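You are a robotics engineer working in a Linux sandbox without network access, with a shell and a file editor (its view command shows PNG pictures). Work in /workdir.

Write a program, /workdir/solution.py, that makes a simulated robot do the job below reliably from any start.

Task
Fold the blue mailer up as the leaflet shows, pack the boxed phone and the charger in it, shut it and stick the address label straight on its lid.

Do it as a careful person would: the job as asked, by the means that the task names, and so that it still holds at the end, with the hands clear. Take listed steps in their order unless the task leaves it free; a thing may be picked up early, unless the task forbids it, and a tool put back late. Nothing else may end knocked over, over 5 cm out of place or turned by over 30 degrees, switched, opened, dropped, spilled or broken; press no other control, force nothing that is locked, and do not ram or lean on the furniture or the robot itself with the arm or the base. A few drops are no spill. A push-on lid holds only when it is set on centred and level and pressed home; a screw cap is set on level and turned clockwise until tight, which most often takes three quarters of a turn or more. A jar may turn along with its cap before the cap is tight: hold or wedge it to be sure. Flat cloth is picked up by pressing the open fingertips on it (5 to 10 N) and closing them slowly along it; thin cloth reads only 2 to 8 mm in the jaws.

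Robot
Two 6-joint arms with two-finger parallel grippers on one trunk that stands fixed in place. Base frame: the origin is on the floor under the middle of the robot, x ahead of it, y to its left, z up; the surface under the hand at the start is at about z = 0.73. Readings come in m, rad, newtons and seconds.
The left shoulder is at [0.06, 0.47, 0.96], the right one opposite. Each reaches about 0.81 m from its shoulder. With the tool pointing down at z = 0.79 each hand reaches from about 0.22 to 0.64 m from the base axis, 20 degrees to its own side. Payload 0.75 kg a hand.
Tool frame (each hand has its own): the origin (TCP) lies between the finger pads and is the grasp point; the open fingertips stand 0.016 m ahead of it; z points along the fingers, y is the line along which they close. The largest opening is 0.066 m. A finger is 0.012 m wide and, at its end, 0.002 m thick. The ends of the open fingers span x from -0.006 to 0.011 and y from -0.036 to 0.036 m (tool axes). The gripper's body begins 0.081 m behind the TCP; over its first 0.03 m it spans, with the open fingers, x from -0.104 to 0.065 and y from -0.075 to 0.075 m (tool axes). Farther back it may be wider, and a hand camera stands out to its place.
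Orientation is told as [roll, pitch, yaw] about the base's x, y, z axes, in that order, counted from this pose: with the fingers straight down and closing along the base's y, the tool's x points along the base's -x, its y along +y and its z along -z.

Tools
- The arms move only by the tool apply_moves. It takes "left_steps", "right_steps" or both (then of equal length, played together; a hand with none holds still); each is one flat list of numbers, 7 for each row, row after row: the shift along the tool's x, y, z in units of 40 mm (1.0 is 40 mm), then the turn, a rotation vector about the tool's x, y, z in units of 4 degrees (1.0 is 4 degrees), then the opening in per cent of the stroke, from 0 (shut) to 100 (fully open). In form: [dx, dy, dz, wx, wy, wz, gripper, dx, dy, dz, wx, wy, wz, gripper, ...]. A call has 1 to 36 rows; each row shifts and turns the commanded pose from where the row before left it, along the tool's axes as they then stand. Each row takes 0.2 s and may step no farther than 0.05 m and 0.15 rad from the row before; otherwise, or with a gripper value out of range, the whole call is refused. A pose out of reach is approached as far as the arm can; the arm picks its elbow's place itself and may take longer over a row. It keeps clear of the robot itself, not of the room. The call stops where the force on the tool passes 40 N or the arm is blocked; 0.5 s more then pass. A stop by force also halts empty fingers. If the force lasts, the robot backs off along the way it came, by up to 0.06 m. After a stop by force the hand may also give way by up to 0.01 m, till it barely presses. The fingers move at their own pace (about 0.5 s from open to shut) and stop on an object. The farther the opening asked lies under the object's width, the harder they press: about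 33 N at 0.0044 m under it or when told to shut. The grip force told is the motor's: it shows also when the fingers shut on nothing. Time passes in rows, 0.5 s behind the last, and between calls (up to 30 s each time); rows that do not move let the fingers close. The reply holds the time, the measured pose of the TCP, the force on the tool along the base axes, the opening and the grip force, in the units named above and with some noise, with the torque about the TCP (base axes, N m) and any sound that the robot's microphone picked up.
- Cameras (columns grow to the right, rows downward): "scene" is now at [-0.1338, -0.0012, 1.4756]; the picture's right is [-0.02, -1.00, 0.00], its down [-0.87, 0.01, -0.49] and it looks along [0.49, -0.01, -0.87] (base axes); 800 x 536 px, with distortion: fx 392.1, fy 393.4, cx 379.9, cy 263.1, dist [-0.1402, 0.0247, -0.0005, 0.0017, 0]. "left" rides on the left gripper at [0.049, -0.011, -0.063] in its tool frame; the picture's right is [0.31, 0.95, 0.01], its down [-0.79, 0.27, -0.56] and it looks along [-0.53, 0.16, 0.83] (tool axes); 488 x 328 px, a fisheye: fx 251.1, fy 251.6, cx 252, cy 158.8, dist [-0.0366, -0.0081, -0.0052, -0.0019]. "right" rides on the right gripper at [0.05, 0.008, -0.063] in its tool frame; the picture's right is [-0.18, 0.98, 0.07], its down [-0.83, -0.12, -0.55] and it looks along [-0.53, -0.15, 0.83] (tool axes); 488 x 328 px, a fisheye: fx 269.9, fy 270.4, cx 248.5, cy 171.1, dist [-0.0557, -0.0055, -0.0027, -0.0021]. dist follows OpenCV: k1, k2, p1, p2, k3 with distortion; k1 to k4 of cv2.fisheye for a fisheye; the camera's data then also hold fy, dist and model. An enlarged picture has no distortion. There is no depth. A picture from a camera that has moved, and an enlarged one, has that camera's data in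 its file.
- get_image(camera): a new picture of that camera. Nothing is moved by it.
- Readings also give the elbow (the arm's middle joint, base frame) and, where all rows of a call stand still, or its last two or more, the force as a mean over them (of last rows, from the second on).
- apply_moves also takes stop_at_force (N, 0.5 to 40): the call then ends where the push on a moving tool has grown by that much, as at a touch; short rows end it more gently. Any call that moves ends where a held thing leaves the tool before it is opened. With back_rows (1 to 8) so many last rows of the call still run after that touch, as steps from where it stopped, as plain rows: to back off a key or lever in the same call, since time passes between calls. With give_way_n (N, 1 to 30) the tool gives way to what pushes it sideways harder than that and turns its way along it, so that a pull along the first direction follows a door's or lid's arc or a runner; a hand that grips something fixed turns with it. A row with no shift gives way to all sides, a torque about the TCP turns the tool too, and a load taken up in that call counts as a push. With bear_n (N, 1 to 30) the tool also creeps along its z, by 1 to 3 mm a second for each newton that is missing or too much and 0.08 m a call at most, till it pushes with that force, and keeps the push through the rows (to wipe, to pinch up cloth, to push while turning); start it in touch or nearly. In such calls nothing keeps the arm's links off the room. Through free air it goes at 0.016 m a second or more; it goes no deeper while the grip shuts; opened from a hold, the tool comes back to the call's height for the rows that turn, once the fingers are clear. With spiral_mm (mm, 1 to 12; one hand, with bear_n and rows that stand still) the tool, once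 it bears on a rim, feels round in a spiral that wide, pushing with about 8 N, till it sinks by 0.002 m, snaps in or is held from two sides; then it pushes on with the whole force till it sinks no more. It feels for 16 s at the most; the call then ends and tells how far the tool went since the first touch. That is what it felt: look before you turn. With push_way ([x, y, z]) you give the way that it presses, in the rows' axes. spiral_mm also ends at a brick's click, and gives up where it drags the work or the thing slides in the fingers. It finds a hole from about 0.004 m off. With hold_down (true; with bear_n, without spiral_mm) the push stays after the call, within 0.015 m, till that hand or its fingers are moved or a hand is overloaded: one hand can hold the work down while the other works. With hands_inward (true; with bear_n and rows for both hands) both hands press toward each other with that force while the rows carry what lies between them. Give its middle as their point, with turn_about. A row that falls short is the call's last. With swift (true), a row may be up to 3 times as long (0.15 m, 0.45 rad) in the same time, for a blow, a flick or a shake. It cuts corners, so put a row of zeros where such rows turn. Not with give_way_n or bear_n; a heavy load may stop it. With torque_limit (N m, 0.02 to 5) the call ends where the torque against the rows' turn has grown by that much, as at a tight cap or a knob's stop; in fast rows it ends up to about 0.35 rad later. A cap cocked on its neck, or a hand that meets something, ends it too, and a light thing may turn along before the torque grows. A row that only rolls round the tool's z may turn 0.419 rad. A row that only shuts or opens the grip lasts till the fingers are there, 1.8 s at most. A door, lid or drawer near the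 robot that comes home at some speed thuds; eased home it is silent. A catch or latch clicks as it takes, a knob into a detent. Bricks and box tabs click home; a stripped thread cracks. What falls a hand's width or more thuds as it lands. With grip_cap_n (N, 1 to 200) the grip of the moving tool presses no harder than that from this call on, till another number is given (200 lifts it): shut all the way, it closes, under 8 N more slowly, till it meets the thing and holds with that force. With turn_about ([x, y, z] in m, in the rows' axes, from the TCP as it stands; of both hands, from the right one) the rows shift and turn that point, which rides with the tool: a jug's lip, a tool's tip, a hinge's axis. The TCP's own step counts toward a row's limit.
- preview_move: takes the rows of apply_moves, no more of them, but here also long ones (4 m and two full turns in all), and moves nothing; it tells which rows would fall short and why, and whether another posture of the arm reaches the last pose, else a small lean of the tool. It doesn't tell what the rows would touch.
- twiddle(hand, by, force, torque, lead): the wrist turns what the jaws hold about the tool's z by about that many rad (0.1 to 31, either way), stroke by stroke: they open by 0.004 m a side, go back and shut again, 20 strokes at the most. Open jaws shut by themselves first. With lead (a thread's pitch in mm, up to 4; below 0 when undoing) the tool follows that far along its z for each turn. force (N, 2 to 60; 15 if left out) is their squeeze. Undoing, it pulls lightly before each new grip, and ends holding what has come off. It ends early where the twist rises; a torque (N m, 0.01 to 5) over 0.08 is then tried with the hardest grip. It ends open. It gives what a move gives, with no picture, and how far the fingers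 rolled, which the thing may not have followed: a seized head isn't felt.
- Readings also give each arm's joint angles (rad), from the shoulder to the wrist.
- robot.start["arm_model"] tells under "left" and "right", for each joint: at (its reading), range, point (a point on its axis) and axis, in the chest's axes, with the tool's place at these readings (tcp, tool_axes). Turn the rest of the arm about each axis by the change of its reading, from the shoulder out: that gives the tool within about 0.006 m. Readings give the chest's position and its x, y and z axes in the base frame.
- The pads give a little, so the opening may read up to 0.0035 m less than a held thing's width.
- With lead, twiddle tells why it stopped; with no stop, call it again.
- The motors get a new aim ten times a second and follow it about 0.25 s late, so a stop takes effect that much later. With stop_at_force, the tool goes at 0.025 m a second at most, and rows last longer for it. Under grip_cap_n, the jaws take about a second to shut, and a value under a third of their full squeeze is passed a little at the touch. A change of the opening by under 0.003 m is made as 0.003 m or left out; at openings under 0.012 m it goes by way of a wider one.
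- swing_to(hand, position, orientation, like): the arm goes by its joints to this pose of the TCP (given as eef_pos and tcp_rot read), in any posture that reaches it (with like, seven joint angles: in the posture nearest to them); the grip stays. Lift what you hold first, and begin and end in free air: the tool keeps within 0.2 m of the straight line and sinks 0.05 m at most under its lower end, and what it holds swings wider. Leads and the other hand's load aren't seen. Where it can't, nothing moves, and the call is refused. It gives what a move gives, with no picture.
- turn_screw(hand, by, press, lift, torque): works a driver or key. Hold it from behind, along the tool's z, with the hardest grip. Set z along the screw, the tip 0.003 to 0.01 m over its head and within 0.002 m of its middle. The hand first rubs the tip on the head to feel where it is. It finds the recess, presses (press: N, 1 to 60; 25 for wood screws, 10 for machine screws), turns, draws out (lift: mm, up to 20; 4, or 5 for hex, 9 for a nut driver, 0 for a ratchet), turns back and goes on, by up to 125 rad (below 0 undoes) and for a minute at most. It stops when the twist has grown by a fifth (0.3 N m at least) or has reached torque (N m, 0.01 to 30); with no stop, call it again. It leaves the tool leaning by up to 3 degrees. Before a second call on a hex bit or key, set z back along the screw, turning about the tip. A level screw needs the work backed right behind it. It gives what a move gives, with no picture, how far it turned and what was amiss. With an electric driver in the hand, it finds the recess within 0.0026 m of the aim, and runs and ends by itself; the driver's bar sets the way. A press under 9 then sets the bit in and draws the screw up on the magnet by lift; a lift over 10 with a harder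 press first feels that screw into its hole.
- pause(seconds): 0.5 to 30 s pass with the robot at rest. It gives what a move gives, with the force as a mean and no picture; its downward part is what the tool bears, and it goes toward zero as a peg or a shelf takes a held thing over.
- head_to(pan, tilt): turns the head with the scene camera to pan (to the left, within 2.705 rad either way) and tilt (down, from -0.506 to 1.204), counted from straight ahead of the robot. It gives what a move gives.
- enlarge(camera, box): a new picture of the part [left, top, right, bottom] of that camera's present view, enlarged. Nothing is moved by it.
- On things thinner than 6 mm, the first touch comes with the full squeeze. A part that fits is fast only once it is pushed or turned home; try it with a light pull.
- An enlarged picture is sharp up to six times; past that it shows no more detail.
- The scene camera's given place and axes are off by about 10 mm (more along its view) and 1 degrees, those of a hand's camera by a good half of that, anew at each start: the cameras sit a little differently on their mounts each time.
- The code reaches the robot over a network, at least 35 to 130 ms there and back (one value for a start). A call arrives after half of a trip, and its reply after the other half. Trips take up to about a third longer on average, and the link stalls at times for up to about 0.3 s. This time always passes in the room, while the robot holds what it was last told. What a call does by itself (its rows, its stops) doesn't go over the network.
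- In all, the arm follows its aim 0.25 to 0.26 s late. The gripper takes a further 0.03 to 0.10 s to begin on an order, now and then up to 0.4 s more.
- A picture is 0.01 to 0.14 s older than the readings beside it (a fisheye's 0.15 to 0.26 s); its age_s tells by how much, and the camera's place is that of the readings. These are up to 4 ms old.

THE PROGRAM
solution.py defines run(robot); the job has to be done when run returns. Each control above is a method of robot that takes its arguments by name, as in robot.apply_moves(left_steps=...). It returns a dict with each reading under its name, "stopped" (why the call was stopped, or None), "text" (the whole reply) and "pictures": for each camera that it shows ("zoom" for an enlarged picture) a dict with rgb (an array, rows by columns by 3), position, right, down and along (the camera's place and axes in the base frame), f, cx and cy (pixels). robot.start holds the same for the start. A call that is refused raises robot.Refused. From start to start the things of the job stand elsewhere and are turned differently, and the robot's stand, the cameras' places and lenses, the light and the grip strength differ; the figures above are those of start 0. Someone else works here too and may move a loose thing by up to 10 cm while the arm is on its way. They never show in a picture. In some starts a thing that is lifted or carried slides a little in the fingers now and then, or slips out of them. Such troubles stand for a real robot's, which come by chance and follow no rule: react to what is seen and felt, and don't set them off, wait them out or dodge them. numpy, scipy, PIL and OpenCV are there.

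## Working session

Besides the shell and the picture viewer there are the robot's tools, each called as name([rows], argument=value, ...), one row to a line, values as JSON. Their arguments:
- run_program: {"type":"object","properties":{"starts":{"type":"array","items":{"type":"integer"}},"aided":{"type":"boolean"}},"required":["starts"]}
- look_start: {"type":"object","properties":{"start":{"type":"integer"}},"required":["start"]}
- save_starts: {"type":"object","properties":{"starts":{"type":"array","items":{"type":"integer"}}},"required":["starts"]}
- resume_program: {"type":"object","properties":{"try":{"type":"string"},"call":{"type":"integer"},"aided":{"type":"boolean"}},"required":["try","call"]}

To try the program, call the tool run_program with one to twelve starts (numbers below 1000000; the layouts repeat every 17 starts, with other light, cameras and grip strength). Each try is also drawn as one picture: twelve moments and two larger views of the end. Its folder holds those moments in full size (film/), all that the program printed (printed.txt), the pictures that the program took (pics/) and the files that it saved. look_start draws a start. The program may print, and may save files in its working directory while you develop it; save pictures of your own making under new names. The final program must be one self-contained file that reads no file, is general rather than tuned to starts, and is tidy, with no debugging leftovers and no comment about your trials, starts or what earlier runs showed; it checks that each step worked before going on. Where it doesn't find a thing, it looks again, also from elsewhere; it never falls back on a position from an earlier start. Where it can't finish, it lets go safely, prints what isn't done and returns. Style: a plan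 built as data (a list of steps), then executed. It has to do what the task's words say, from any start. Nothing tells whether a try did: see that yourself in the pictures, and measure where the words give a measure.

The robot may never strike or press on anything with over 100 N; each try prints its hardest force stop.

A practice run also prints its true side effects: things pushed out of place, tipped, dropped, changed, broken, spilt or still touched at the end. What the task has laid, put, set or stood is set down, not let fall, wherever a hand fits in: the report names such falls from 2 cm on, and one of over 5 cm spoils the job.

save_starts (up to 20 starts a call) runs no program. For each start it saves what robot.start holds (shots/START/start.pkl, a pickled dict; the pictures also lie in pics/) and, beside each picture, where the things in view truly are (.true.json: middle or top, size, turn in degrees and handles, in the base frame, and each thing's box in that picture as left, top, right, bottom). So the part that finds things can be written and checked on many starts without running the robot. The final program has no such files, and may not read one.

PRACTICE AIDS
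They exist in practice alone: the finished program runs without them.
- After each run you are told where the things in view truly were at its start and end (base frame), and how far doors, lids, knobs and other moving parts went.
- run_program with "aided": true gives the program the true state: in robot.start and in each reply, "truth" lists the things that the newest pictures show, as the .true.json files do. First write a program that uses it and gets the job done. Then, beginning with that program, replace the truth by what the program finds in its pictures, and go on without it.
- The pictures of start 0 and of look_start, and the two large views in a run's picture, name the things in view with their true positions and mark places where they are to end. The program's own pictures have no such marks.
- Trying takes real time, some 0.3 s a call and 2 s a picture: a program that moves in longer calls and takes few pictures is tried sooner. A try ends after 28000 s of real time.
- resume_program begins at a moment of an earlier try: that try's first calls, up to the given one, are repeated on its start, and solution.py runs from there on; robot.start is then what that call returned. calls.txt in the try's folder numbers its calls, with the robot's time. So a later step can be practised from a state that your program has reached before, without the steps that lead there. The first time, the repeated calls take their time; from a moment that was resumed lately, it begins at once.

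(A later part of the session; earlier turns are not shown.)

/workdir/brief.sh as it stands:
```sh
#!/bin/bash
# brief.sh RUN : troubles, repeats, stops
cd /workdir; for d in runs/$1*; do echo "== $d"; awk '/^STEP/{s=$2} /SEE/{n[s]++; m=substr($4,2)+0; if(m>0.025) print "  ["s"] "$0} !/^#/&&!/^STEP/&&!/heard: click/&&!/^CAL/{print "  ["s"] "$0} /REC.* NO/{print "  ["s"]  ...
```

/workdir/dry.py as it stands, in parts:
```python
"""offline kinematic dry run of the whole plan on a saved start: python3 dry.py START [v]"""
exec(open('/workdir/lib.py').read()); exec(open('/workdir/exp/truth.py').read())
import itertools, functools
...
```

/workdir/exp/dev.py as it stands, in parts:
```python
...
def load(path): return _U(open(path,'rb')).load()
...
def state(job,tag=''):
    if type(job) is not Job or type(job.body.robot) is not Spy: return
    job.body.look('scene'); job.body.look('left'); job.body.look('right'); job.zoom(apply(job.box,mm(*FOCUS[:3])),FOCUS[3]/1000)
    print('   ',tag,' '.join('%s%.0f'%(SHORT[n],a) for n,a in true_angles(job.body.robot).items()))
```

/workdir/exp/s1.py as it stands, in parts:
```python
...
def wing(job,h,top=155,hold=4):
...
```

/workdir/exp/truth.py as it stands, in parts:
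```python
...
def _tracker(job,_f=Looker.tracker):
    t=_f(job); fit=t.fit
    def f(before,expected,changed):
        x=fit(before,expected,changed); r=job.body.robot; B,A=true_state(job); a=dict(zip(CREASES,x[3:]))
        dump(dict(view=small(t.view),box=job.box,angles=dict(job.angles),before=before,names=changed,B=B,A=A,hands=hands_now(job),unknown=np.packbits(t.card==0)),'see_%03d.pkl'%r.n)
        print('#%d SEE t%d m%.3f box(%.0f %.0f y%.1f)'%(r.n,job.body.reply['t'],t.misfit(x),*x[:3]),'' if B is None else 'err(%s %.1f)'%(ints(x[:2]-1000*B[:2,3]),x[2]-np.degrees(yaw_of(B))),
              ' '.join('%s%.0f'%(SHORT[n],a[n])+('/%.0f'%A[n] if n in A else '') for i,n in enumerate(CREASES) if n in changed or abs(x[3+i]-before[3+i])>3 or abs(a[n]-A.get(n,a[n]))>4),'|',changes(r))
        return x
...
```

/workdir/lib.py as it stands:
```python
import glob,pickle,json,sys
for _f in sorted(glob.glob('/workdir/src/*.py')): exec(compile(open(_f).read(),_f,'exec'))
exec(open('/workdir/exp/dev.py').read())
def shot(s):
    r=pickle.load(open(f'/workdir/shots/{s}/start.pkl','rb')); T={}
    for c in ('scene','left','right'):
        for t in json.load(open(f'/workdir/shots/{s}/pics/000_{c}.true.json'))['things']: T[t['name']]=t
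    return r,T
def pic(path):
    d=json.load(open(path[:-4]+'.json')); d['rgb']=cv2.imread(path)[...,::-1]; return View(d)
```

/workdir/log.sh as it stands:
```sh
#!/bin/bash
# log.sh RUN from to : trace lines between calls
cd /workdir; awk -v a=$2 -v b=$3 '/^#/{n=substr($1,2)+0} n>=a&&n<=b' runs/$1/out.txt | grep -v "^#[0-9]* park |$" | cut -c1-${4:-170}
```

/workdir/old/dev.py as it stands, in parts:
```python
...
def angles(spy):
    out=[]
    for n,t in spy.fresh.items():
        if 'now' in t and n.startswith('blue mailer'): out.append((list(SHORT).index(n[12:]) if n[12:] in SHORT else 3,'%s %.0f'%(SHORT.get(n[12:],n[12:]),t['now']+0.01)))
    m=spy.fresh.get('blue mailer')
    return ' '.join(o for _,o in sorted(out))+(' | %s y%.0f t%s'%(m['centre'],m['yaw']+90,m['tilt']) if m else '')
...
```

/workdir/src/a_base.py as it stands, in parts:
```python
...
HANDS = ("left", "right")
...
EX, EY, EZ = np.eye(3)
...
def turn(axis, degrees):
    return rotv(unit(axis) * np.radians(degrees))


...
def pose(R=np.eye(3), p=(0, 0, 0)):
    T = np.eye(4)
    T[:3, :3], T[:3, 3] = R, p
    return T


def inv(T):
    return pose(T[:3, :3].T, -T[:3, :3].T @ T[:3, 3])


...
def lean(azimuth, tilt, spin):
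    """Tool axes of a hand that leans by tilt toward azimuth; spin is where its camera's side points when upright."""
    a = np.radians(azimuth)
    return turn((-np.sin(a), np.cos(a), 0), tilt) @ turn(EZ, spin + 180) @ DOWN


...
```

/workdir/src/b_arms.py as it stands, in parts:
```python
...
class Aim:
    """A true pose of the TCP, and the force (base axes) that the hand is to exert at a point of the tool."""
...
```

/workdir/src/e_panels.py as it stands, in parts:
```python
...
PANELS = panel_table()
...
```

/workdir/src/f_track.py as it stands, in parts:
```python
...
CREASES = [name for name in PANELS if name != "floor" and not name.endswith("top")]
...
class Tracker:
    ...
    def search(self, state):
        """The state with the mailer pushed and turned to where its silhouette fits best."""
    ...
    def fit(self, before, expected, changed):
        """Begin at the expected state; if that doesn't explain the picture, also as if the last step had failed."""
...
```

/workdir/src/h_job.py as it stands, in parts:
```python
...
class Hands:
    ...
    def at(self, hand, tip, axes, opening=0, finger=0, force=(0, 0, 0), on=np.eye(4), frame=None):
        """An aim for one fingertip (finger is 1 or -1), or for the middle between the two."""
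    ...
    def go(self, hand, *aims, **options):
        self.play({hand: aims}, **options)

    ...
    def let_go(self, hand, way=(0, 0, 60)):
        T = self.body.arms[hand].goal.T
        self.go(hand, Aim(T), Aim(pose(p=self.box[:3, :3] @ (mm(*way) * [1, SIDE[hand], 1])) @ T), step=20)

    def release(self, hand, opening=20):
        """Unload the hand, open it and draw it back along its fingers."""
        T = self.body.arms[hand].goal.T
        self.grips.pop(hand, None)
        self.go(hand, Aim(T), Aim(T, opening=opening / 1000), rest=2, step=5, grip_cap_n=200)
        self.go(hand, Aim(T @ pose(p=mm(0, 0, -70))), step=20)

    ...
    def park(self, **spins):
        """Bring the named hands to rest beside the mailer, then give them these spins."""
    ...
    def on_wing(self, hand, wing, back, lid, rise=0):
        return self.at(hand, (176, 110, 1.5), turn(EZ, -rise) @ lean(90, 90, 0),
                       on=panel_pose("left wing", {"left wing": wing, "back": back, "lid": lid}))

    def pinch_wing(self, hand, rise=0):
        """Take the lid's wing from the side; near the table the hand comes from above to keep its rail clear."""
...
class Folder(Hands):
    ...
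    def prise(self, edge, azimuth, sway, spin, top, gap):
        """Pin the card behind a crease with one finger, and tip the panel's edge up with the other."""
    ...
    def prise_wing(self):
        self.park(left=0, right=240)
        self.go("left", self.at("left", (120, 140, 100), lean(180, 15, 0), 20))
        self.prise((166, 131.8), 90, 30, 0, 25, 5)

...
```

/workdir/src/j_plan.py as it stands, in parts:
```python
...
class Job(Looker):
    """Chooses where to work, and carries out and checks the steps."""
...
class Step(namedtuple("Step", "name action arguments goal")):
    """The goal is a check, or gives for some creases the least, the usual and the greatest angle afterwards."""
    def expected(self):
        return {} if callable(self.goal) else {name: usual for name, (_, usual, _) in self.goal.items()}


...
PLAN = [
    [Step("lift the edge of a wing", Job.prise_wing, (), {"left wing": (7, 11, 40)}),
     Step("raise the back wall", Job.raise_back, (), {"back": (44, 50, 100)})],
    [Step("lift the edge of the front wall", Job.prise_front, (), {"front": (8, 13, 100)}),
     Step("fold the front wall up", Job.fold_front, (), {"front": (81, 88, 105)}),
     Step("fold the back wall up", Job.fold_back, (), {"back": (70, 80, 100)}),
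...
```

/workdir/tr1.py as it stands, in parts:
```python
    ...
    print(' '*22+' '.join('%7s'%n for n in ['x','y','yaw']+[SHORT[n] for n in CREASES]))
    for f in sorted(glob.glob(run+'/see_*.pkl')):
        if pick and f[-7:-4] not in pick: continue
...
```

```bash
cd /workdir; ./brief.sh 074 170 | grep -v "File \|^  \[[0-9]*\]     \|Traceback"
```

```text
== runs/074_start0
  [12]    STOP 258 stopped in row 5 (right hand): the held thing left the tool; the commanded pose is now the measured one
  [20] fold the left wing: the right hand has no hold on the tuck flap
  [20] fold the left wing: the right hand has no hold on the tuck flap
  [20] fold the left wing: the right hand has no hold on the tuck flap
  [20] fold the left wing: the right hand has no hold on the tuck flap
  [20] <run_path>.Trouble: it didn't work in four tries
== runs/074_start1
  [23] END 24 call 439 t 1180
== runs/074_start10
  []    STOP 46 stopped in row 5 (left hand): the force on the tool passed its limit at 41 N (the readings are from after the stop); the commanded pose is now the measure
  [] find the things and make room: stopped in row 5 (left hand): the force on the tool passed its limit at 41 N (the readings are from after the stop)
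  [23] END 24 call 474 t 1272
== runs/074_start11
  [2]    STOP 110 stopped in row 7 (left hand): the held thing left the tool; the commanded pose is now the measured one
  [23] END 24 call 440 t 1198
== runs/074_start15
  [16] #307 REC boxed left NO s0.42 sh0.77 513 329 y-26.9 err(-8 2 0.1) | 
  [16] #313 REC boxed left NO s0.42 sh0.77 513 328 y-27.0 err(-8 1 0.0) | 
  [23] END 24 call 443 t 1223
== runs/074_start16
  [16]    STOP 312 stopped in row 6 (left hand): the held thing left the tool; the commanded pose is now the measured one
  [16] pack the boxed phone: stopped in row 6 (left hand): the held thing left the tool
  [16] #320 REC boxed scene NO s0.93 sh0.92 370 -3 y89.9 err(-120 -304 -62.1) | 
  [16] #322 REC boxed left NO s0.12 sh0.23 502 324 y-29.1 err(12 23 -1.1) | 
  [16] #334 REC boxed scene NO s0.55 sh0.35 364 -16 y96.6 err(-3 0 6.6) | 
  [23] END 24 call 456 t 1246
== runs/074_start2
  [16] #320 REC boxed scene NO s0.54 sh0.35 369 -22 y95.7 err(-3 -2 5.7) | 
  [20] fold the left wing: the right hand has no hold on the tuck flap
  [20] fold the left wing: the right hand has no hold on the tuck flap
  [20] fold the left wing: the right hand has no hold on the tuck flap
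  [20] fold the left wing: the right hand has no hold on the tuck flap
  [20] <run_path>.Trouble: it didn't work in four tries
== runs/074_start5
  [2]    STOP 142 stopped in row 7 (left hand): the held thing left the tool; the commanded pose is now the measured one
  [23] END 24 call 470 t 1275
== runs/074_start6
  [16] #299 REC boxed left NO s0.06 sh0.18 437 222 y-29.3 err(-72 -7 28.7) | 
  [16] #311 REC boxed scene NO s0.55 sh0.32 372 -20 y97.1 err(-6 1 8.1) | 
  [23] END 24 call 434 t 1198
== runs/074_start7
  [2] lift the edge of the front wall: the left hand has no hold on the card's edge
  [2]    STOP 126 stopped in row 10 (left hand): the force on the tool passed its limit at 44 N (the readings are from after the stop); the commanded pose is now the meas
  [2] lift the edge of the front wall: stopped in row 10 (left hand): the force on the tool passed its limit at 44 N (the readings are from after the stop)
  [2]    STOP 127 stopped in row 2 (left hand): the force on the tool passed its limit at 40 N (the readings are from after the stop); the commanded pose is now the measu
  [2] <run_path>.Trouble: stopped in row 10 (left hand): the force on the tool passed its limit at 44 N (the readings are from after the stop)
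  [2] 
  [2] During handling of the above exception, another exception occurred:
  [2] 
  [2] <run_path>.Trouble: stopped in row 2 (left hand): the force on the tool passed its limit at 40 N (the readings are from after the stop)
== runs/074_start8
  [2]    STOP 104 stopped in row 5 (left hand): the held thing left the tool; the commanded pose is now the measured one
  [20] fold the left wing: the right hand has no hold on the tuck flap
  [20] fold the left wing: the right hand has no hold on the tuck flap
  [20] fold the left wing: the right hand has no hold on the tuck flap
  [20] fold the left wing: the right hand has no hold on the tuck flap
  [20] <run_path>.Trouble: it didn't work in four tries
== runs/074_start9
  [2]    STOP 119 stopped in row 4 (left hand): the held thing left the tool; the commanded pose is now the measured one
  [16] #324 REC boxed scene NO s0.57 sh0.37 364 -21 y95.4 err(-6 3 6.4) | 
  [23] END 24 call 447 t 1195
```

```bash
cd /workdir && grep -n "STEP 18\|STEP 20" runs/074_start2/out.txt runs/074_start8/out.txt; awk '/^STEP 18/{p=1} p' runs/074_start2/out.txt | grep -v "park |$" | head -42 | cut -c1-170; awk '/^STEP 20/{p=1} p' runs/074_start8/out.txt | grep -v "park |$" | head -12 | cut -c1-170
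```

```text
runs/074_start2/out.txt:323:STEP 18 fold the tuck flap call 344 t 922
runs/074_start2/out.txt:360:STEP 20 fold the left wing call 384 t 1044
runs/074_start8/out.txt:317:STEP 18 fold the tuck flap call 343 t 911
runs/074_start8/out.txt:360:STEP 20 fold the left wing call 389 t 1050
STEP 18 fold the tuck flap call 344 t 922
#345 hold_side R[-8 -90 20] e[0 0 0] F[-3 -3 3] g26.4 |
#346 hold_side R[-7 -90 20] e[1 0 0] F[-1 1 17] g8.4 |
#347 carry R[-27 -35 20] e[3 -3 0] F[-1 -8 14] g8.4 | box(353 33 733 y0 t0) ph(353 34 743 y-91 t0) ch(356 28 761 y89 t0)
#349 SEE t934 m0.000 box(360 30 y-0.9) err(6 -4 -0.6) T-19 rfe86/90 rw0/8 | 
#350 release R[-11 -84 22] e[0 1 2] F[1 2 -3] g20.2 |
#351 release R[-27 -86 88] e[-2 -1 -1] F[1 1 -2] g20.2 |
#355 hold_flap L[140 58 157] e[1 1 -1] F[-5 3 2] g34.3 |
#356 hold_flap L[140 58 156] e[2 1 -2] F[-4 2 0] g2.0 | L-44 T-11 box(351 34 736 y0 t1) ph(350 34 746 y-90 t1) ch(353 29 763 y89 t1)
#357 bend L[66 60 184] e[4 3 -7] F[5 -1 1] g1.8 | B91 L-22 T1 box(325 35 733 y0 t0) ph(325 36 743 y-90 t0) ch(328 30 761 y89 t0)
#359 bend L[24 58 136] e[-1 1 -4] F[-2 0 7] g2.0 | L-19 T143 lw-18 box(325 34 733 y-2 t0) ph(324 35 743 y-92 t0)
#361 bend L[21 58 162] e[1 1 -6] F[3 -2 -1] g2.0 | L-21 T95 lw-3 ch(326 29 761 y89 t0)
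#363 SEE t979 m0.000 box(330 32 y-1.5) err(6 -2 -0.8) B95/91 L-27/-21 T97/95 lw-13/-3 rw1/8 | 
#364 SEE t979 m0.004 box(330 32 y-1.4) err(6 -2 -0.7) B96/91 L-31/-22 T99/95 rw1/8 | 
STEP 19 fold the right wing call 364 t 979
#365 release L[53 57 167] e[2 1 -1] F[1 -1 -4] g19.8 | L-31 T86
#366 release L[42 125 168] e[1 0 -2] F[3 -1 -3] g19.8 |
#368 shove L[-1 123 27] e[-1 1 -1] F[-3 2 2] g48.8 R[0 -123 27] e[0 -1 -1] F[-2 -3 2] g50.4 |
#369 shove L[-3 97 28] e[-3 -2 0] F[-2 5 0] g48.8 R[0 -97 30] e[0 2 2] F[0 -5 -2] g50.4 | lo90 ro90
#370 carry L[21 100 29] e[-1 -2 1] F[-2 5 1] g48.8 R[25 -93 29] e[-1 2 1] F[-4 -6 2] g50.2 | L-36 box(334 37 733 y1 t0) ph(333 38 743 y-88 t0) ch(336 32 761 y91 t0)
#371 shove L[0 140 90] e[0 0 0] F[3 -3 -2] g48.8 R[0 -140 89] e[0 0 -1] F[3 3 -3] g50.4 | rw6
#373 SEE t1006 m0.000 box(340 35 y0.1) err(6 -2 -1.1) B90/90 T82 rfe86/90 rw1/6 | 
#375 hold_flap L[80 58 164] e[1 1 -1] F[-4 3 2] g36.5 |
#376 hold_flap L[81 58 164] e[1 1 -1] F[-3 3 3] g1.8 |
#378 bend L[24 58 166] e[4 1 -2] F[5 -2 3] g2.0 | L-14 T89 box(323 38 733 y1 t0) ph(322 38 743 y-88 t0) ch(325 33 761 y92 t0)
#379 fold_wing R[76 -123 114] e[1 0 -1] F[-4 -2 2] g0.0 |
#380 fold_wing R[32 -47 114] e[1 0 -1] F[-4 -4 3] g0.0 | rw166 box(319 37 733 y1 t0) ph(318 37 743 y-89 t0) ch(322 32 761 y91 t0)
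#382 fold_wing R[8 -123 126] e[0 0 -1] F[2 2 -3] g0.0 | rw97
#384 SEE t1044 m0.004 box(324 37 y0.1) err(5 0 -1.0) B83/91 L-0/-15 T82/89 rw95/97 | 
STEP 20 fold the left wing call 384 t 1044
#385 release L[38 54 170] e[2 -1 2] F[2 -1 -2] g19.8 | L-27 T85
#386 release L[28 123 168] e[0 -1 -2] F[2 -2 -3] g19.8 |
#388 shove L[0 122 26] e[0 0 -2] F[-3 2 2] g49.1 R[0 -122 26] e[0 0 -2] F[-2 -3 2] g49.3 |
#389 shove L[-2 97 28] e[-2 -2 0] F[-3 6 -2] g49.1 R[-1 -96 30] e[-1 3 2] F[0 -6 -2] g49.3 | box(318 39 733 y1 t0) ph(318 39 743 y-88 t0) ch(321 34 761 y91 t0)
#390 carry L[36 90 27] e[-3 -1 -1] F[-5 5 3] g48.8 R[52 -104 29] e[0 3 1] F[-3 -6 2] g49.3 | L-32 box(343 31 733 y4 t0) ph(342 31 743 y-86 t0) ch(345 26 761 y93 t0)
#391 shove L[0 140 89] e[0 0 -1] F[3 -2 -2] g49.1 R[0 -139 89] e[0 1 -1] F[4 2 -3] g49.3 |
#393 SEE t1068 m0.007 box(349 30 y3.0) err(6 -1 -0.7) B74/90 L1/-32 T68 lw4/-3 | 
#394 shove L[1 122 26] e[1 0 -2] F[-2 3 3] g48.8 R[1 -121 27] e[1 1 -1] F[-2 -2 2] g49.3 |
#395 shove L[0 98 28] e[0 -1 0] F[-1 8 -1] g48.8 R[0 -96 29] e[0 3 1] F[0 -7 -2] g49.3 | box(343 33 733 y4 t0) ph(342 33 743 y-86 t0) ch(345 28 761 y93 t0)
#396 carry L[22 96 28] e[-2 -1 0] F[-5 5 2] g48.8 R[27 -98 28] e[0 2 0] F[-3 -6 2] g49.3 | lw-4 box(349 32 733 y4 t0) ph(347 32 743 y-87 t0) ch(351 27 761 y93 t0)
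#397 shove L[1 139 89] e[1 -1 -1] F[4 -3 -2] g48.8 R[-2 -139 88] e[-2 1 -2] F[3 3 -3] g49.3 | lw-3
#399 SEE t1082 m0.007 box(355 30 y3.3) err(5 -2 -0.7) B74/90 L1/-32 lw4/-3 | 
STEP 20 fold the left wing call 389 t 1050
#390 release L[26 54 169] e[0 1 1] F[0 0 -3] g19.8 | L-17
#391 release L[16 123 171] e[-1 0 1] F[3 -1 -5] g19.8 | L-19
#393 shove L[1 123 26] e[1 1 -2] F[-3 1 3] g49.0 R[-1 -125 27] e[-1 -3 -1] F[-3 -3 2] g49.0 |
#394 shove L[-1 96 29] e[-1 -3 1] F[-2 3 -1] g49.0 R[-1 -97 32] e[-1 2 4] F[-1 -3 -2] g49.0 | ch(330 87 756 y-88 t0)
#395 carry L[24 86 27] e[-1 -3 -1] F[-4 5 2] g48.6 R[31 -108 28] e[-2 1 0] F[-4 -6 3] g49.0 | L-23 box(342 79 728 y2 t0) ph(339 78 738 y-88 t0) ch(339 76 756 y-88 t0)
#396 shove L[1 140 90] e[1 0 0] F[4 -2 -4] g49.0 R[0 -142 89] e[0 -2 -1] F[4 3 -2] g49.0 |
#398 SEE t1073 m0.011 box(345 79 y1.6) err(2 1 -0.5) B78/89 L0/-23 T70 lw4/-3 | 
#400 hold_flap R[21 -59 169] e[0 -2 -2] F[-2 -3 3] g18.4 |
#401 hold_flap R[21 -58 168] e[0 -1 -2] F[-1 -1 2] g0.0 |
fold the left wing: the right hand has no hold on the tuck flap
#402 release R[23 -58 167] e[0 -1 -3] F[-2 -1 2] g14.0 |
```

```bash
cd /workdir && ./log.sh 074_start7 98 127 170 | grep -v "File\|^  "; echo; ./log.sh 074_start10 38 56 170
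```

```text
#99 swing_back L[-6 108 117] e[0 -2 5] F[2 -2 0] g1.8 | B108 L15 lw-8 box(311 -13 730 y-2 t1)
#101 swing_back L[115 110 111] e[2 0 1] F[4 -2 -3] g1.8 | B56 L4 lw10 box(317 -13 729 y0 t0)
#102 release L[113 110 109] e[1 0 0] F[2 0 -4] g39.8 | lw4
#103 release L[101 178 115] e[1 0 -1] F[4 -1 -5] g39.8 |
#106 SEE t222 m0.000 box(314 -6 y0.2) err(-3 7 -0.0) B56/55 L-0/4 lw11/4 | 
STEP 2 lift the edge of the front wall call 106 t 222
#108 drag L[19 124 8] e[-1 1 -1] F[0 0 2] g0.0 R[19 -124 7] e[-1 -1 -2] F[0 0 1] g0.0 |
#109 drag L[19 124 2] e[-1 1 0] F[0 2 14] g0.0 R[20 -124 1] e[0 -1 -1] F[1 -1 12] g0.0 |
#110 carry L[82 202 2] e[3 2 0] F[5 1 7] g0.0 R[81 -48 1] e[-2 -2 -1] F[-1 -2 14] g0.0 | B52 L2 box(372 53 729 y0 t0)
#111 drag L[19 123 80] e[-1 0 0] F[0 0 -3] g0.0 R[18 -121 81] e[-2 2 1] F[-2 0 -3] g0.0 |
#113 SEE t242 m0.000 box(368 59 y0.6) err(-3 7 0.3) B51/52 T8 lw10/4 | 
#115 prise L[-48 40 10] e[0 0 -1] F[1 0 2] g65.9 |
#116 prise L[-49 42 2] e[-1 2 -2] F[1 0 21] g65.6 |
#117 prise L[-53 42 2] e[-6 2 -1] F[-8 6 20] g59.5 | F4 box(369 52 729 y1 t0)
#118 prise L[-48 42 -3] e[0 2 -6] F[-2 3 8] g36.4 | box(367 52 729 y0 t0)
lift the edge of the front wall: the left hand has no hold on the card's edge
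#119 release L[-69 41 20] e[3 -1 2] F[1 0 -2] g50.2 | box(363 53 729 y0 t0)
#120 release L[-31 53 77] e[2 -1 1] F[0 1 -3] g50.2 |
#122 SEE t268 m0.000 box(360 60 y0.5) err(-3 7 0.2) F5/5 lw9/4 | 
#123 prise L[-48 40 11] e[0 0 0] F[0 0 2] g66.0 |
#124 prise L[-49 43 3] e[-1 3 -1] F[1 3 19] g65.9 |
#125 prise L[-52 42 2] e[-5 2 -1] F[-9 10 22] g59.3 | F9
#126 prise L[-50 41 2] e[-3 1 -1] F[3 -2 7] g57.4 | F34 box(365 52 729 y1 t0)
lift the edge of the front wall: stopped in row 10 (left hand): the force on the tool passed its limit at 44 N (the readings are from after the stop)
#127 release L[-76 43 19] e[-1 -1 3] F[-1 1 1] g66.0 | F11 box(368 51 729 y1 t0)
Traceback (most recent call last):
<run_path>.Trouble: stopped in row 10 (left hand): the force on the tool passed its limit at 44 N (the readings are from after the stop)

During handling of the above exception, another exception occurred:

Traceback (most recent call last):
<run_path>.Trouble: stopped in row 2 (left hand): the force on the tool passed its limit at 40 N (the readings are from after the stop)

#38 locate L[-59 397 246] e[0 1 1] F[0 0 -2] g65.9 |
#39 REC charg scene yes s0.83 sh0.88 250 374 y-34.0 err(1 -1 0.0) | 
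#40 REC charg scene yes s0.83 sh0.87 250 374 y-34.0 err(1 -1 0.0) | 
#41 clear_table L[-59 397 246] e[0 1 1] F[1 0 -3] g65.9 |
#43 close_in L[-64 349 62] e[-1 0 0] F[0 -1 3] g65.9 |
#44 REC charg left yes s0.95 sh0.98 249 373 y-33.8 err(0 -2 0.2) | 
#45 slide L[-65 348 26] e[-1 0 1] F[1 1 2] g23.7 |
   STOP 46 stopped in row 5 (left hand): the force on the tool passed its limit at 41 N (the readings are from after the stop); the commanded pose is now the measured one
#46 slide L[-65 348 21] e[-1 0 4] F[1 -3 5] g23.1 |
find the things and make room: stopped in row 5 (left hand): the force on the tool passed its limit at 41 N (the readings are from after the stop)
#47 release L[-65 347 22] e[-1 1 1] F[1 -1 3] g37.0 | ch(255 376 739 y146 t0)
#48 release L[-51 349 90] e[-1 1 1] F[-1 0 -4] g37.4 |
#49 release R[43 -440 244] e[0 0 0] F[-1 -1 0] g65.9 |
#50 release R[43 -440 313] e[0 0 -1] F[0 0 -3] g65.9 |
#54 locate R[42 -438 244] e[-1 0 -1] F[1 0 -3] g20.6 |
#55 REC addre scene yes s0.94 sh0.97 401 -219 y-18.8 err(2 2 0.2) | 
#56 REC addre scene yes s0.94 sh0.97 401 -219 y-18.8 err(2 2 0.2) | 
```

View /workdir/runs/074_start7/film.png

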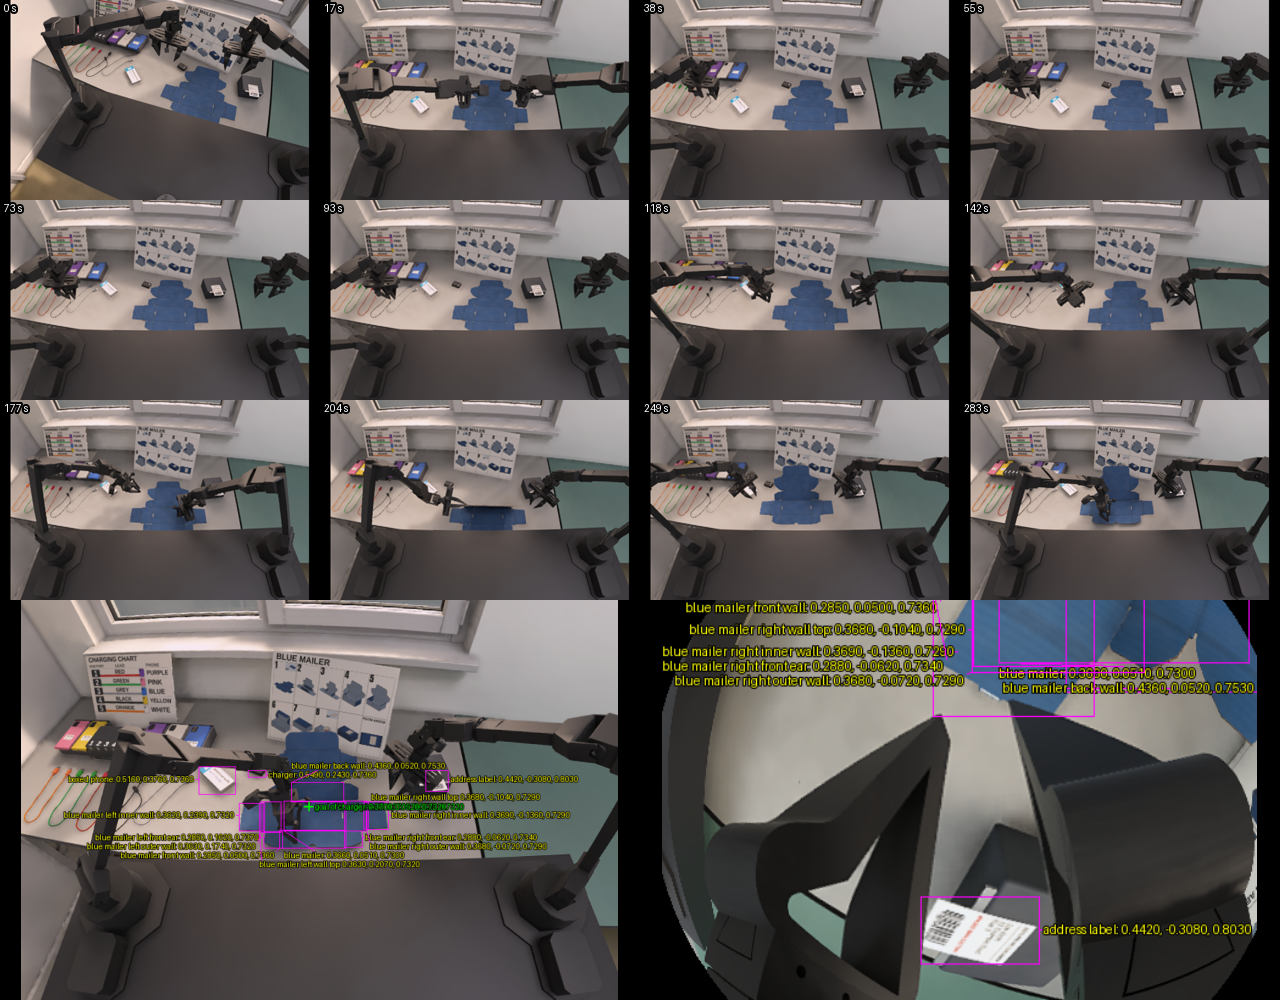

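```bash
cd /workdir && cat > tab.py <<'EOF'
"""tab.py RUNGLOB first last keys funcs : true values after each call in these steps"""
import sys,glob,re
for d in sorted(sum((glob.glob('runs/'+g+'*') for g in sys.argv[1].split(',')),[])):
    st=-1; S={}; out=[]
    for l in open(d+'/out.txt'):
        if l.startswith('STEP'): st=int(l.split()[1])
        if not l.startswith('#') or '|' not in l: continue
        a,b=l.rsplit('|',1)
        for k,v in re.findall(r'(\w+)\(([^)]*)\)',b): v=v.split(); S.update({k+'x':v[0],k+'y':v[1],k+'z':v[2],k+'a':v[3][1:],k+'t':v[4][1:]})
        for k,v in re.findall(r' ([A-Za-z]+)(-?\d+)',re.sub(r'\([^)]*\)','',b)): S[k]=v
        for k in 'Fe': 
            m=re.search(' '+k+r'\[([^]]*)\]',a)
            if m: S.update(zip((k+'x',k+'y',k+'z'),m[1].split()))
        m=re.search(r' g([\d.]+)',a); S['g']=m[1] if m else ''
        if int(sys.argv[2])<=st<=int(sys.argv[3]) and a.split()[1] in sys.argv[5].split(','): out.append('/'.join(S.get(k,'?') for k in sys.argv[4].split(',')))
    if out: print(d[5:].replace('_start','_').ljust(7),' '.join(out[:int(sys.argv[6]) if len(sys.argv)>6 else 14]))
EOF
echo wing prise; python3 tab.py 074 0 0 g,ez,lw prise; echo front; python3 tab.py 074 2 2 g,ez,F prise;  echo flap; python3 tab.py 071,074 18 21 boxx,L,T bend 7; echo lid; python3 tab.py 071,074 21 21 boxx,boxa,L,T shut_lid 7
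```

```text
wing prise
074_0   66.0/0/? 65.8/0/? 61.2/1/4 52.4/0/31 39.6/2/10 66.0/0/8 66.0/-1/8
074_1   65.7/-2/? 65.7/-1/? 60.8/0/4 55.1/0/32 41.8/1/11 65.7/-3/8 65.7/-4/8
074_10  65.7/1/? 65.7/2/? 61.7/2/4 54.6/2/32 41.8/3/11 65.7/0/8 65.7/-3/8
074_11  66.0/1/? 65.6/1/? 59.5/1/4 50.0/0/29 37.7/3/10 66.0/1/8 66.0/1/8
074_15  65.5/0/? 65.2/0/? 60.7/0/5 49.7/0/30 40.7/2/11 65.9/0/8 65.9/0/8
074_16  66.0/-1/? 66.0/0/? 60.5/1/4 51.0/0/31 35.9/3/10 66.0/1/8 66.0/-1/8
074_2   65.6/0/? 65.6/1/? 60.5/2/4 52.6/2/31 42.0/3/10 66.0/0/9 66.0/-1/9
074_5   65.9/2/? 65.9/1/? 61.6/2/6 51.8/2/33 40.7/4/12 65.9/-2/9 65.9/-3/9
074_6   65.7/-2/? 65.3/0/? 61.1/1/4 51.6/0/31 40.9/2/11 65.8/-1/8 65.8/0/8
074_7   65.9/0/? 65.6/-1/? 59.8/0/5 50.2/-1/30 35.4/3/11 66.0/0/8 66.0/-1/8
074_8   65.5/2/? 65.5/0/? 58.7/1/4 53.3/0/31 40.7/2/10 65.9/0/7 65.9/-1/7
074_9   66.0/1/? 66.0/1/? 60.5/2/4 54.3/1/32 42.7/3/11 66.0/0/8 66.0/-2/8
front
074_0   66.0/1/? 65.8/0/? 60.5/0/5 55.7/1/37 23.8/0/9 66.0/2/9 66.0/1/9
074_1   66.1/-2/? 65.7/-2/? 59.7/-1/4 55.5/0/36 36.5/-1/9 65.7/-2/9 65.7/-3/9
074_10  65.9/1/? 65.9/1/? 59.4/2/4 55.6/2/36 12.8/0/8 65.9/1/10 65.9/0/10
074_11  66.0/-1/? 65.6/-1/? 59.2/-1/5 57.5/-1/37 27.2/-1/9 65.3/-2/10 65.3/-1/10
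074_15  65.7/0/? 65.5/0/? 56.3/0/4 55.4/1/36 30.1/0/9 65.5/2/9 65.5/3/9
074_16  66.0/-1/? 65.8/-2/? 60.1/-1/4 55.7/0/36 31.0/-1/9 66.0/-1/9 66.0/-2/9
074_2   65.6/1/? 65.1/0/? 59.0/0/5 55.4/1/37 41.4/1/9 66.0/1/9 66.0/-1/9
074_5   65.9/-2/1 65.2/0/1 60.1/1/5 57.2/1/37 24.5/2/8 65.9/-3/10 65.9/-4/10
074_6   66.0/-4/? 65.5/-2/? 59.1/-1/4 55.5/-1/36 33.3/1/8 66.0/-2/10 66.0/-2/10
074_7   65.9/-1/? 65.6/-2/? 59.5/-1/4 36.4/-6/4 66.0/0/4 65.9/-1/4 59.3/-1/9 57.4/-1/34
074_8   65.9/0/? 65.9/-2/? 58.3/-1/4 55.4/-1/37 0.0/-5/9 65.5/-3/11 65.5/-3/11
074_9   65.8/0/? 65.1/-2/? 58.7/-1/4 55.7/0/36 0.0/-4/8 65.8/-3/10 65.8/-4/10
flap
071_11  356/-6/5 356/-3/140 356/-3/79 356/-3/79 354/-3/79 354/44/81
071_12  359/-1/5 364/9/130 364/9/68 364/4/73 363/2/73 363/48/76
071_14  350/-3/7 350/-1/138 350/-1/78 350/-1/78 350/-3/81 350/43/83
071_3   354/-4/6 354/-0/138 354/-0/78 354/-0/78 353/-3/80 353/43/82
071_4   347/-5/7 345/-2/139 345/-2/80 345/-4/43 343/-4/139 343/-4/80 343/-1/77
071_7   359/-6/9 360/-3/139 361/-7/83 361/-7/83 360/-8/90 358/37/91 324/43/83
071_8   353/-4/10 353/-1/139 353/-3/80 353/-3/80 352/-5/82 352/41/85
074_0   321/-25/1 322/-20/144 320/-22/96 315/-16/91
074_1   357/-5/12 357/-5/129 358/-5/81 357/-3/79 357/-3/80 356/47/76
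074_10  354/-5/8 354/-3/128 354/-3/80 354/-3/77 353/-3/79 351/49/74
074_11  367/-2/6 367/1/125 367/1/76 367/1/76 367/-1/76 367/51/72
074_15  365/-2/7 365/1/125 365/1/75 365/1/75 366/-1/77 366/50/74
074_16  357/-5/10 358/-3/128 358/-3/79 358/-3/77 358/-3/78 357/48/75
074_2   325/-22/1 325/-19/143 325/-21/95 323/-14/89
074_5   360/-4/7 360/-1/126 360/-3/79 360/-3/79 360/-3/81 358/47/76
074_6   360/-3/13 360/-3/128 360/-3/80 359/-3/80 358/-5/84 358/45/79
074_8   320/-23/0 327/-17/140 327/-19/93 333/-7/84
074_9   358/-6/9 358/-4/129 358/-4/80 358/-5/80 358/-5/87 359/44/80
lid
071_11  354/1/44/81 354/1/46/79 345/0/50/79 345/0/50/79 351/1/53/121 354/1/60/114 354/1/66/105
071_12  363/-2/48/76 363/-2/48/76 363/-2/53/76 363/-2/53/76 366/-3/56/118 368/-4/65/110 368/-4/67/105
071_14  350/-1/43/83 349/-1/44/83 343/-2/48/81 343/-2/50/81 352/-1/57/118 356/-2/65/110 356/-2/68/104
071_3   353/0/43/82 353/0/45/82 353/0/53/82 353/0/53/82 356/0/57/118 359/-1/65/110 359/-1/68/104
071_4   341/-2/45/80 341/-2/45/80 341/-2/55/80 341/-2/55/80 347/-2/60/115 349/-2/68/107 349/-2/71/103
071_7   358/0/37/91 358/0/37/89 324/-9/20/83 319/-8/9/87 314/-18/-3/139 314/-18/4/142 310/-17/6/84
071_8   352/0/41/85 352/0/43/83 350/-1/51/83 350/-1/51/83 353/0/54/120 357/0/61/113 357/0/65/105
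074_1   356/-1/47/76 356/-1/49/73 356/-1/52/73 356/-1/54/73 363/-3/58/116 366/-4/69/104 366/-4/69/104
074_10  351/1/49/74 351/1/51/71 351/1/55/71 351/1/55/71 356/0/58/116 359/0/69/106 359/0/69/104
074_11  367/1/51/72 367/1/51/71 367/1/55/71 367/1/55/71 377/0/61/113 383/0/73/102 383/0/73/102
074_15  366/0/50/74 366/0/51/72 366/0/53/72 366/0/55/72 373/-2/60/115 376/-2/70/104 376/-2/70/104
074_16  357/0/48/75 357/0/50/73 357/0/53/73 357/0/53/73 365/-2/59/115 368/-3/69/104 368/-3/69/104
074_5   358/1/47/76 358/1/47/74 356/1/56/74 356/1/56/74 365/-1/59/106 368/-1/69/105 368/-1/69/105
074_6   358/-1/45/79 358/-1/47/76 355/-2/52/76 355/-2/52/76 363/-3/57/117 367/-4/67/105 367/-4/67/105
074_9   359/-1/44/80 359/-2/49/74 353/-1/51/74 353/-1/51/74 370/-4/62/113 372/-4/71/103 372/-4/71/103
```

```bash
cd /workdir && cat > tr3.py <<'EOF'
exec(open('/workdir/lib.py').read())
for d in sorted(glob.glob('runs/074*')):
    L=open(d+'/out.txt').read(); m=re.search(r'STEP 18 .* call (\d+)',L)
    if not m: continue
    n=int(m[1]); fs=sorted(glob.glob(d+'/see_*.pkl')); out=''
    k=[i for i,f in enumerate(fs) if int(f[-7:-4])>n][0]
    for f,g in list(zip(fs,fs[1:]))[k-5:k+1]:
        s=load(f); t=load(g); a=dict(zip(CREASES,t['before'][3:]))
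        out+=' | '+' '.join('%.0f/%.0f'%(a[c],s['A'].get(c,np.nan)) for c in ('back','lid','flap'))
    print(d[5:],out.replace('/nan',''))
EOF
python3 tr3.py; python3 tab.py 074 18 18 boxz,boxt,B,L,T hold_flap,bend 4
```

```text
074_start0  | 89/88 -38/-35 2 | 89/88 -36/-35 2 | 89/89 -36/-35 -17 | 90/89 -35/-35 -18 | 90 -35 -19 | 89/89 -34/-35 -22
074_start1  | 89/88 -40/-35 5 | 89/88 -40/-35 6 | 92/89 -40/-35 9 | 92/89 -41/-35 7 | 91/89 -41/-35 6 | 91/89 -40/-35 9
074_start10  | 89/89 -36/-36 5 | 89/89 -37/-36 5 | 90/89 -37/-35 5 | 90 -37 5 | 90 -37 5 | 90/89 -37/-35 5
074_start11  | 89/88 -39/-36 4 | 89/88 -38/-36 5 | 90/89 -38/-36 5 | 90 -37 5 | 90 -37 5 | 90/89 -38/-36 5
074_start15  | 89/88 -38/-34 8 | 89/88 -37/-34 9 | 90/89 -38/-34 9 | 90/89 -38/-34 8 | 90/89 -38/-34 7 | 90/89 -37/-34 8
074_start16  | 89/89 -40/-36 7 | 91/89 -41/-36 8 | 91/89 -41/-36 7 | 91/89 -42/-36 6 | 91/89 -42/-36 6 | 92/89 -42/-36 7
074_start2  | 89/89 -40/-36 1 | 90/89 -40/-36 1 | 90/89 -39/-36 -13 | 90/89 -38/-36 -14 | 90/89 -37/-36 -15 | 91/89 -37/-36 -19
074_start5  | 89/88 -36/-34 4 | 89/88 -37/-34 5 | 90/89 -36/-34 5 | 90/89 -36/-34 4 | 90/89 -36/-34 5 | 90/89 -36/-34 4
074_start6  | 89/88 -40/-35 11 | 89/88 -41/-35 12 | 91/89 -41/-35 11 | 91/89 -41/-35 10 | 91/89 -42/-35 9 | 91/89 -41/-35 12
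074_start8  | 89/88 -35/-33 3 | 89/88 -34/-33 -21 | 90/89 -32/-33 -23 | 90/89 -32/-34 -22 | 90/89 -33/-34 -22 | 90/89 -33/-34 -22
074_start9  | 88/88 -38/-36 5 | 88/88 -38/-36 5 | 90/89 -38/-36 5 | 90/89 -39/-36 5 | 90/89 -39/-36 5 | 90/89 -38/-36 5
074_0   732/0/89/-34/? 736/3/89/-45/-12 733/1/91/-25/1 732/0/91/-20/144
074_1   734/0/89/-35/? 734/0/89/-40/8 734/0/91/-5/12 734/0/91/-5/129
074_10  732/0/89/-35/? 732/0/89/-37/4 732/0/91/-5/8 732/0/91/-3/128
074_11  732/0/89/-35/? 732/0/89/-38/4 732/0/91/-2/6 732/0/91/1/125
074_15  730/0/89/-33/? 730/0/89/-36/7 730/0/91/-2/7 730/0/91/1/125
074_16  733/0/89/-36/? 733/0/89/-41/6 733/0/91/-5/10 733/0/91/-3/128
074_2   733/0/88/-36/? 736/1/88/-44/-11 733/0/91/-22/1 733/0/91/-19/143
074_5   732/0/89/-34/? 732/0/89/-34/4 732/0/91/-4/7 732/0/91/-1/126
074_6   733/0/88/-35/? 733/0/88/-41/10 733/0/91/-3/13 733/0/91/-3/128
074_8   728/0/88/-33/? 732/3/88/-43/-12 729/0/91/-23/0 728/0/91/-17/140
074_9   722/0/89/-36/? 722/0/89/-39/6 722/0/91/-6/9 722/0/91/-4/129
```

```bash
cd /workdir && python3 tab.py 071,074 -1 -1 Fz,ez slide 12 | awk '{print $1,$3,$4,"|",$7,$8,"|",$11,$12}'; python3 - <<'EOF'
import glob,re,collections
D=collections.defaultdict(list)
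for d in sorted(glob.glob('/workdir/runs/07[14]*')):
    for l in open(d+'/out.txt'):
        if l.startswith('STEP'): st=int(l.split()[1])
        for m in re.findall(r' F\[([^]]*)\]',l):
            f=sum(float(x)**2 for x in m.split())**.5
            if f>24: D[l.split()[1]].append(round(f))
for k,v in D.items(): print(k,len(v),sorted(v)[-12:])
EOF
```

```text
071_1 10/-2 10/-2 | 21/2 8/2 |  
071_11 22/1 8/1 | 13/0 7/0 |  
071_12 14/-1 13/-2 | 20/2 5/1 |  
071_14 17/3 8/4 |   |  
071_16 18/-1 8/0 | 19/0 14/0 |  
071_2 16/0 12/0 | 18/0 7/0 |  
071_3 23/0 3/0 |   |  
071_4 13/-1 13/-1 |   |  
071_6 13/-1 12/0 |   |  
071_7 11/-2 10/-3 | 17/-1 5/-1 | 12/-3 4/-3
071_8 15/1 13/0 |   |  
071_9 13/0 10/0 | 14/1 6/1 | 13/0 8/0
074_0 14/0 12/-1 | 26/2 10/2 |  
074_1 15/-2 12/-2 | 19/2 12/1 |  
074_10 5/4 1/0 | -4/-1 2/2 | -3/-1 
074_11 30/1 8/2 | 14/0 4/1 |  
074_15 32/3 18/3 | 13/-2 4/-2 |  
074_16 20/0 9/0 | 12/0 14/0 |  
074_2 15/0 13/0 | 15/1 6/1 |  
074_5 12/0 5/0 | 25/2 17/2 | 14/-1 14/0
074_6 23/0 12/0 |   |  
074_7 8/-2 11/-3 | 12/-1 5/-1 | 12/-3 5/-3
074_8 17/0 14/0 |   |  
074_9 18/0 12/0 | 13/2 7/2 | 14/0 10/1
hold_down 24 [27, 27, 27, 28, 28, 28, 29, 30, 30, 31, 31, 32]
prise 22 [25, 25, 25, 25, 25, 25, 26, 26, 26, 26, 27, 30]
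fold_back_ear 21 [25, 25, 25, 26, 26, 26, 26, 26, 26, 26, 27, 28]
open_lid_wide 5 [24, 24, 25, 26, 27]
slide 6 [25, 26, 27, 30, 30, 32]
drag 1 [26]
carry 2 [24, 25]
```

```bash
cd /workdir && ./log.sh 074_start16 308 324 150; ./ed <<'EOF'
sub('h','''    def hold_down(self, hand, x, y, axes, force=20):
        def tips(z, force=0):
            return self.at(hand, (x, y, z), axes, force=(0, 0, -force))

        self.go(hand, tips(75), tips(9))
        self.go(hand, tips(3), tips(2, force), step=4)
''','''    def bear(self, hand, *aims):
        """Go through ever deeper aims till the hand presses as hard as they ask."""
        for aim in aims:
            self.go(hand, aim, step=4)
            if self.body.reply[hand + "_force"][2] > 2 - aim.force[2]:
                break

    def hold_down(self, hand, x, y, axes, force=20):
        def tips(z, force=0):
            return self.at(hand, (x, y, z), axes, force=(0, 0, -force))

        self.go(hand, tips(75), tips(9))
        self.bear(hand, tips(4, force), tips(2, force))
''')
sub('h','''        self.go("left", tips(start, 0), tips(start, 0, -9 * EZ), step=4)
        self.go("left", tips(start, 0, force), tips(goal, 0, force), tips(goal, 0, -9 * EZ), step=8)
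        self.go("left", tips(goal, 0), tips(goal, 90), step=20)
''','''        self.bear("left", *[tips(start, z, -9 * EZ) for z in (5, 3, 1.5, 0)])
        self.go("left", Aim(self.body.arms["left"].goal.T, force), tips(goal, 0, force), tips(goal, 0, -9 * EZ), step=8)
        self.go("left", tips(goal, 0), tips(goal, 90), step=20)
''')
sub('h','''    def prise(self, edge, azimuth, sway, spin, top, gap):
        """Pin the card behind a crease with one finger, and tip the panel's edge up with the other."""
        out = turn(EZ, azimuth)[:, 0]
        crease, pin, axes = np.cross(out, EZ), np.array([*edge, 0.0]) - (66 - gap) * out, lean(azimuth + 90, sway, spin)
        inner = -np.sign(axes[:, 1] @ out)

        def jaws(angle, z, force=0, width=66, opening=None):
            aim = self.at("left", pin + z * EZ, turn(crease, angle) @ axes, width, inner, (0, 0, -force))
            aim.opening = (width if opening is None else opening) / 1000
            return aim

''','''    def prise_wing(self):
        """Pin the lid beside the wing's crease with one finger, and tip the wing's edge up with the other."""
        def jaws(angle, z, force=0, width=66, opening=None):
            aim = self.at("left", (166, 70.8, z), turn(EX, angle) @ lean(180, 30, 0), width, 1, (0, 0, -force))
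            aim.opening = (width if opening is None else opening) / 1000
            return aim

        self.park(left=0, right=240)
        self.go("left", self.at("left", (120, 140, 100), lean(180, 15, 0), 20))
''')
sub('h','for angle in (1, top)]','for angle in (1, 25)]')
sub('h','''    def prise_wing(self):
        self.park(left=0, right=240)
        self.go("left", self.at("left", (120, 140, 100), lean(180, 15, 0), 20))
        self.prise((166, 131.8), 90, 30, 0, 25, 5)

    def prise_front(self):
        self.park(left=240, right=240)
        self.prise((-110, 40), 180, -10, 270, 34, 3.5)

''','')
sub('h','''    def fold_front(self):
''','''    def crease_front(self):
        """Hold the front wall down and tip the mailer over it by the wing."""
        def tipped(angle):
            R = turn(EY, -angle)
            T = self.box @ pose(R, crease - R @ crease) @ inv(self.box)
            return Aim(T @ self.on_wing("left", max(0, 15 - angle / 2), back - angle / 4, lid).T)

        crease, back, lid = PANELS["front"][1], self.angles["back"], self.angles["lid"]
        self.park(left=0, right=240)
        self.hold_down("right", -74, 25, lean(90, 22, 255))
        self.pinch_wing("left")
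        self.go("left", *map(tipped, (15, 30, 44)), step=12, rest=15)
        self.go("left", *map(tipped, (30, 14)), step=12)
        self.let_go("right", (0, 30, 70))
        self.go("left", tipped(0), step=12)
        self.release("left", 40)

    def fold_front(self):
''')
sub('j','''Step("lift the edge of the front wall", Job.prise_front, (), {"front": (8, 13, 100)})''','''Step("crease the front wall", Job.crease_front, (), {"front": (8, 15, 100)})''')
sub('j','''        for enough in (6 if steps in PLAN else -1, 1):
''','''        for enough in (6 if steps in PLAN else -1, 1):
            if "flap" in self.grips.values():
                return
''')
sub('f','''    def fit(self, before, expected, changed):
        """Begin at the expected state; if that doesn't explain the picture, also as if the last step had failed."""
        spread = np.array([20, 20, 8] + [25 if name in changed else 5 if abs(angle) > 5 else 1.5
                                         for name, angle in zip(CREASES, expected[3:])])
        fits = []
''','''    def fit(self, before, expected, changed, known):
        """Begin at the expected state; if that doesn't explain the picture, also as if the last step had failed."""
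        spread = np.array([20, 20, 8] + [25 if name in changed else 0.1 if name in known else 5 if abs(angle) > 5 else 1.5
                                         for name, angle in zip(CREASES, expected[3:])])
        fits, free = [], [name for name in CREASES if name not in known]
''')
sub('f','(CREASES, (5, 2.5, 1.5))','(free, (5, 2.5, 1.5))')
sub('i','''    def see(self, *changed):
        """Find the mailer's pose and the angles of its creases anew."""
        for attempt in range(3):
''','''    def known_angles(self, changed):
        """The tuck flap stays flat till it is folded, and a locked side wall keeps the walls and its ears square."""
        known = {"flap": 0} if self.angles["flap"] == 0 else {}
        for hand in HANDS:
            if self.angles[hand + " inner"] == 180 and hand + " inner" not in changed:
                known.update(dict.fromkeys(("front", "back", hand + " front ear", hand + " back ear"), 90))
        return known

    def see(self, *changed):
        """Find the mailer's pose and the angles of its creases anew."""
        known = self.known_angles(changed)
        self.angles.update(known)
        for attempt in range(3):
''')
sub('i','tracker.fit(self.seen, expected, changed)','tracker.fit(self.seen, expected, changed, known)')
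sub('i','self.angles.update(zip(CREASES, state[3:]))','self.angles.update(zip(CREASES, state[3:]), **known)')
EOF
sed -i 's/def f(before,expected,changed):/def f(before,expected,changed,known):/; s/x=fit(before,expected,changed);/x=fit(before,expected,changed,known);/' exp/truth.py
python3 - <<'EOF'
exec(open('/workdir/lib.py').read())
out=turn(EZ,90)[:,0]; print(np.cross(out,EZ), -np.sign(lean(180,30,0)[:,1]@out), np.array([166,131.8,0])-61*out)
EOF
python3 dry.py 0 v 2>&1 | sed -n '/crease the front/,/fold the back wall/p' | cut -c1-200
```

```text
#308 pick L[146 339 24] e[-1 3 0] F[-3 1 3] g66.0 |
#309 pick L[148 335 7] e[-1 2 0] F[-5 1 1] g66.0 |
#310 pick L[148 335 7] e[-1 1 0] F[-2 2 2] g55.7 |
#311 pick L[147 334 37] e[-1 0 -3] F[1 0 -4] g55.7 | ph(511 318 770 y-19 t0)
   STOP 312 stopped in row 6 (left hand): the held thing left the tool; the commanded pose is now the measured one
#312 pack L[82 283 44] e[84 283 -46] F[-1 1 -1] g16.5 | ph(490 301 740 y-28 t0)
pack the boxed phone: stopped in row 6 (left hand): the held thing left the tool
#313 set_down L[83 282 3] e[-1 0 -1] F[0 0 3] g0.0 |
#314 release L[83 282 2] e[-1 1 -2] F[0 1 1] g14.1 |
#315 release L[81 283 70] e[-2 1 -4] F[0 0 -3] g14.1 |
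#319 SEE t886 m0.000 box(365 -17 y-0.1) err(0 0 0.6) L-41/-36 lfe94/90 lbe94/90 rfe85/90 rw-1/8 | 
#320 REC boxed scene NO s0.93 sh0.92 370 -3 y89.9 err(-120 -304 -62.1) | 
#321 close_in L[148 336 57] e[2 0 2] F[-1 0 2] g66.0 |
#322 REC boxed left NO s0.12 sh0.23 502 324 y-29.1 err(12 23 -1.1) | 
#323 close_in L[145 338 108] e[-1 1 -2] F[1 -1 -4] g66.0 |
#324 locate L[-106 437 242] e[0 0 -1] F[5 -1 1] g66.0 |
[ 1. -0.  0.] 1.0 [166.   70.8   0. ]
crease the front wall 136
 pose crease the front wall 379 30 3 | 
  carry<drag:187 l+r body -12(rrail/right wing)
  drag<move_mailer:204 l+r fing -1(rf1/right outer)
  let_go<crease_front:51 r fing -1(rf1/front)
fold the front wall up 207
  hold_down<fold_front:93 r body 4(rrail/lid)
  bear<hold_down:85 r body 1(rrail/lid)
  bear<hold_down:85 r body -0(rrail/right wing)
  let_go<fold_front:51 r body -0(rrail/right wing)
fold the back wall up 254
```

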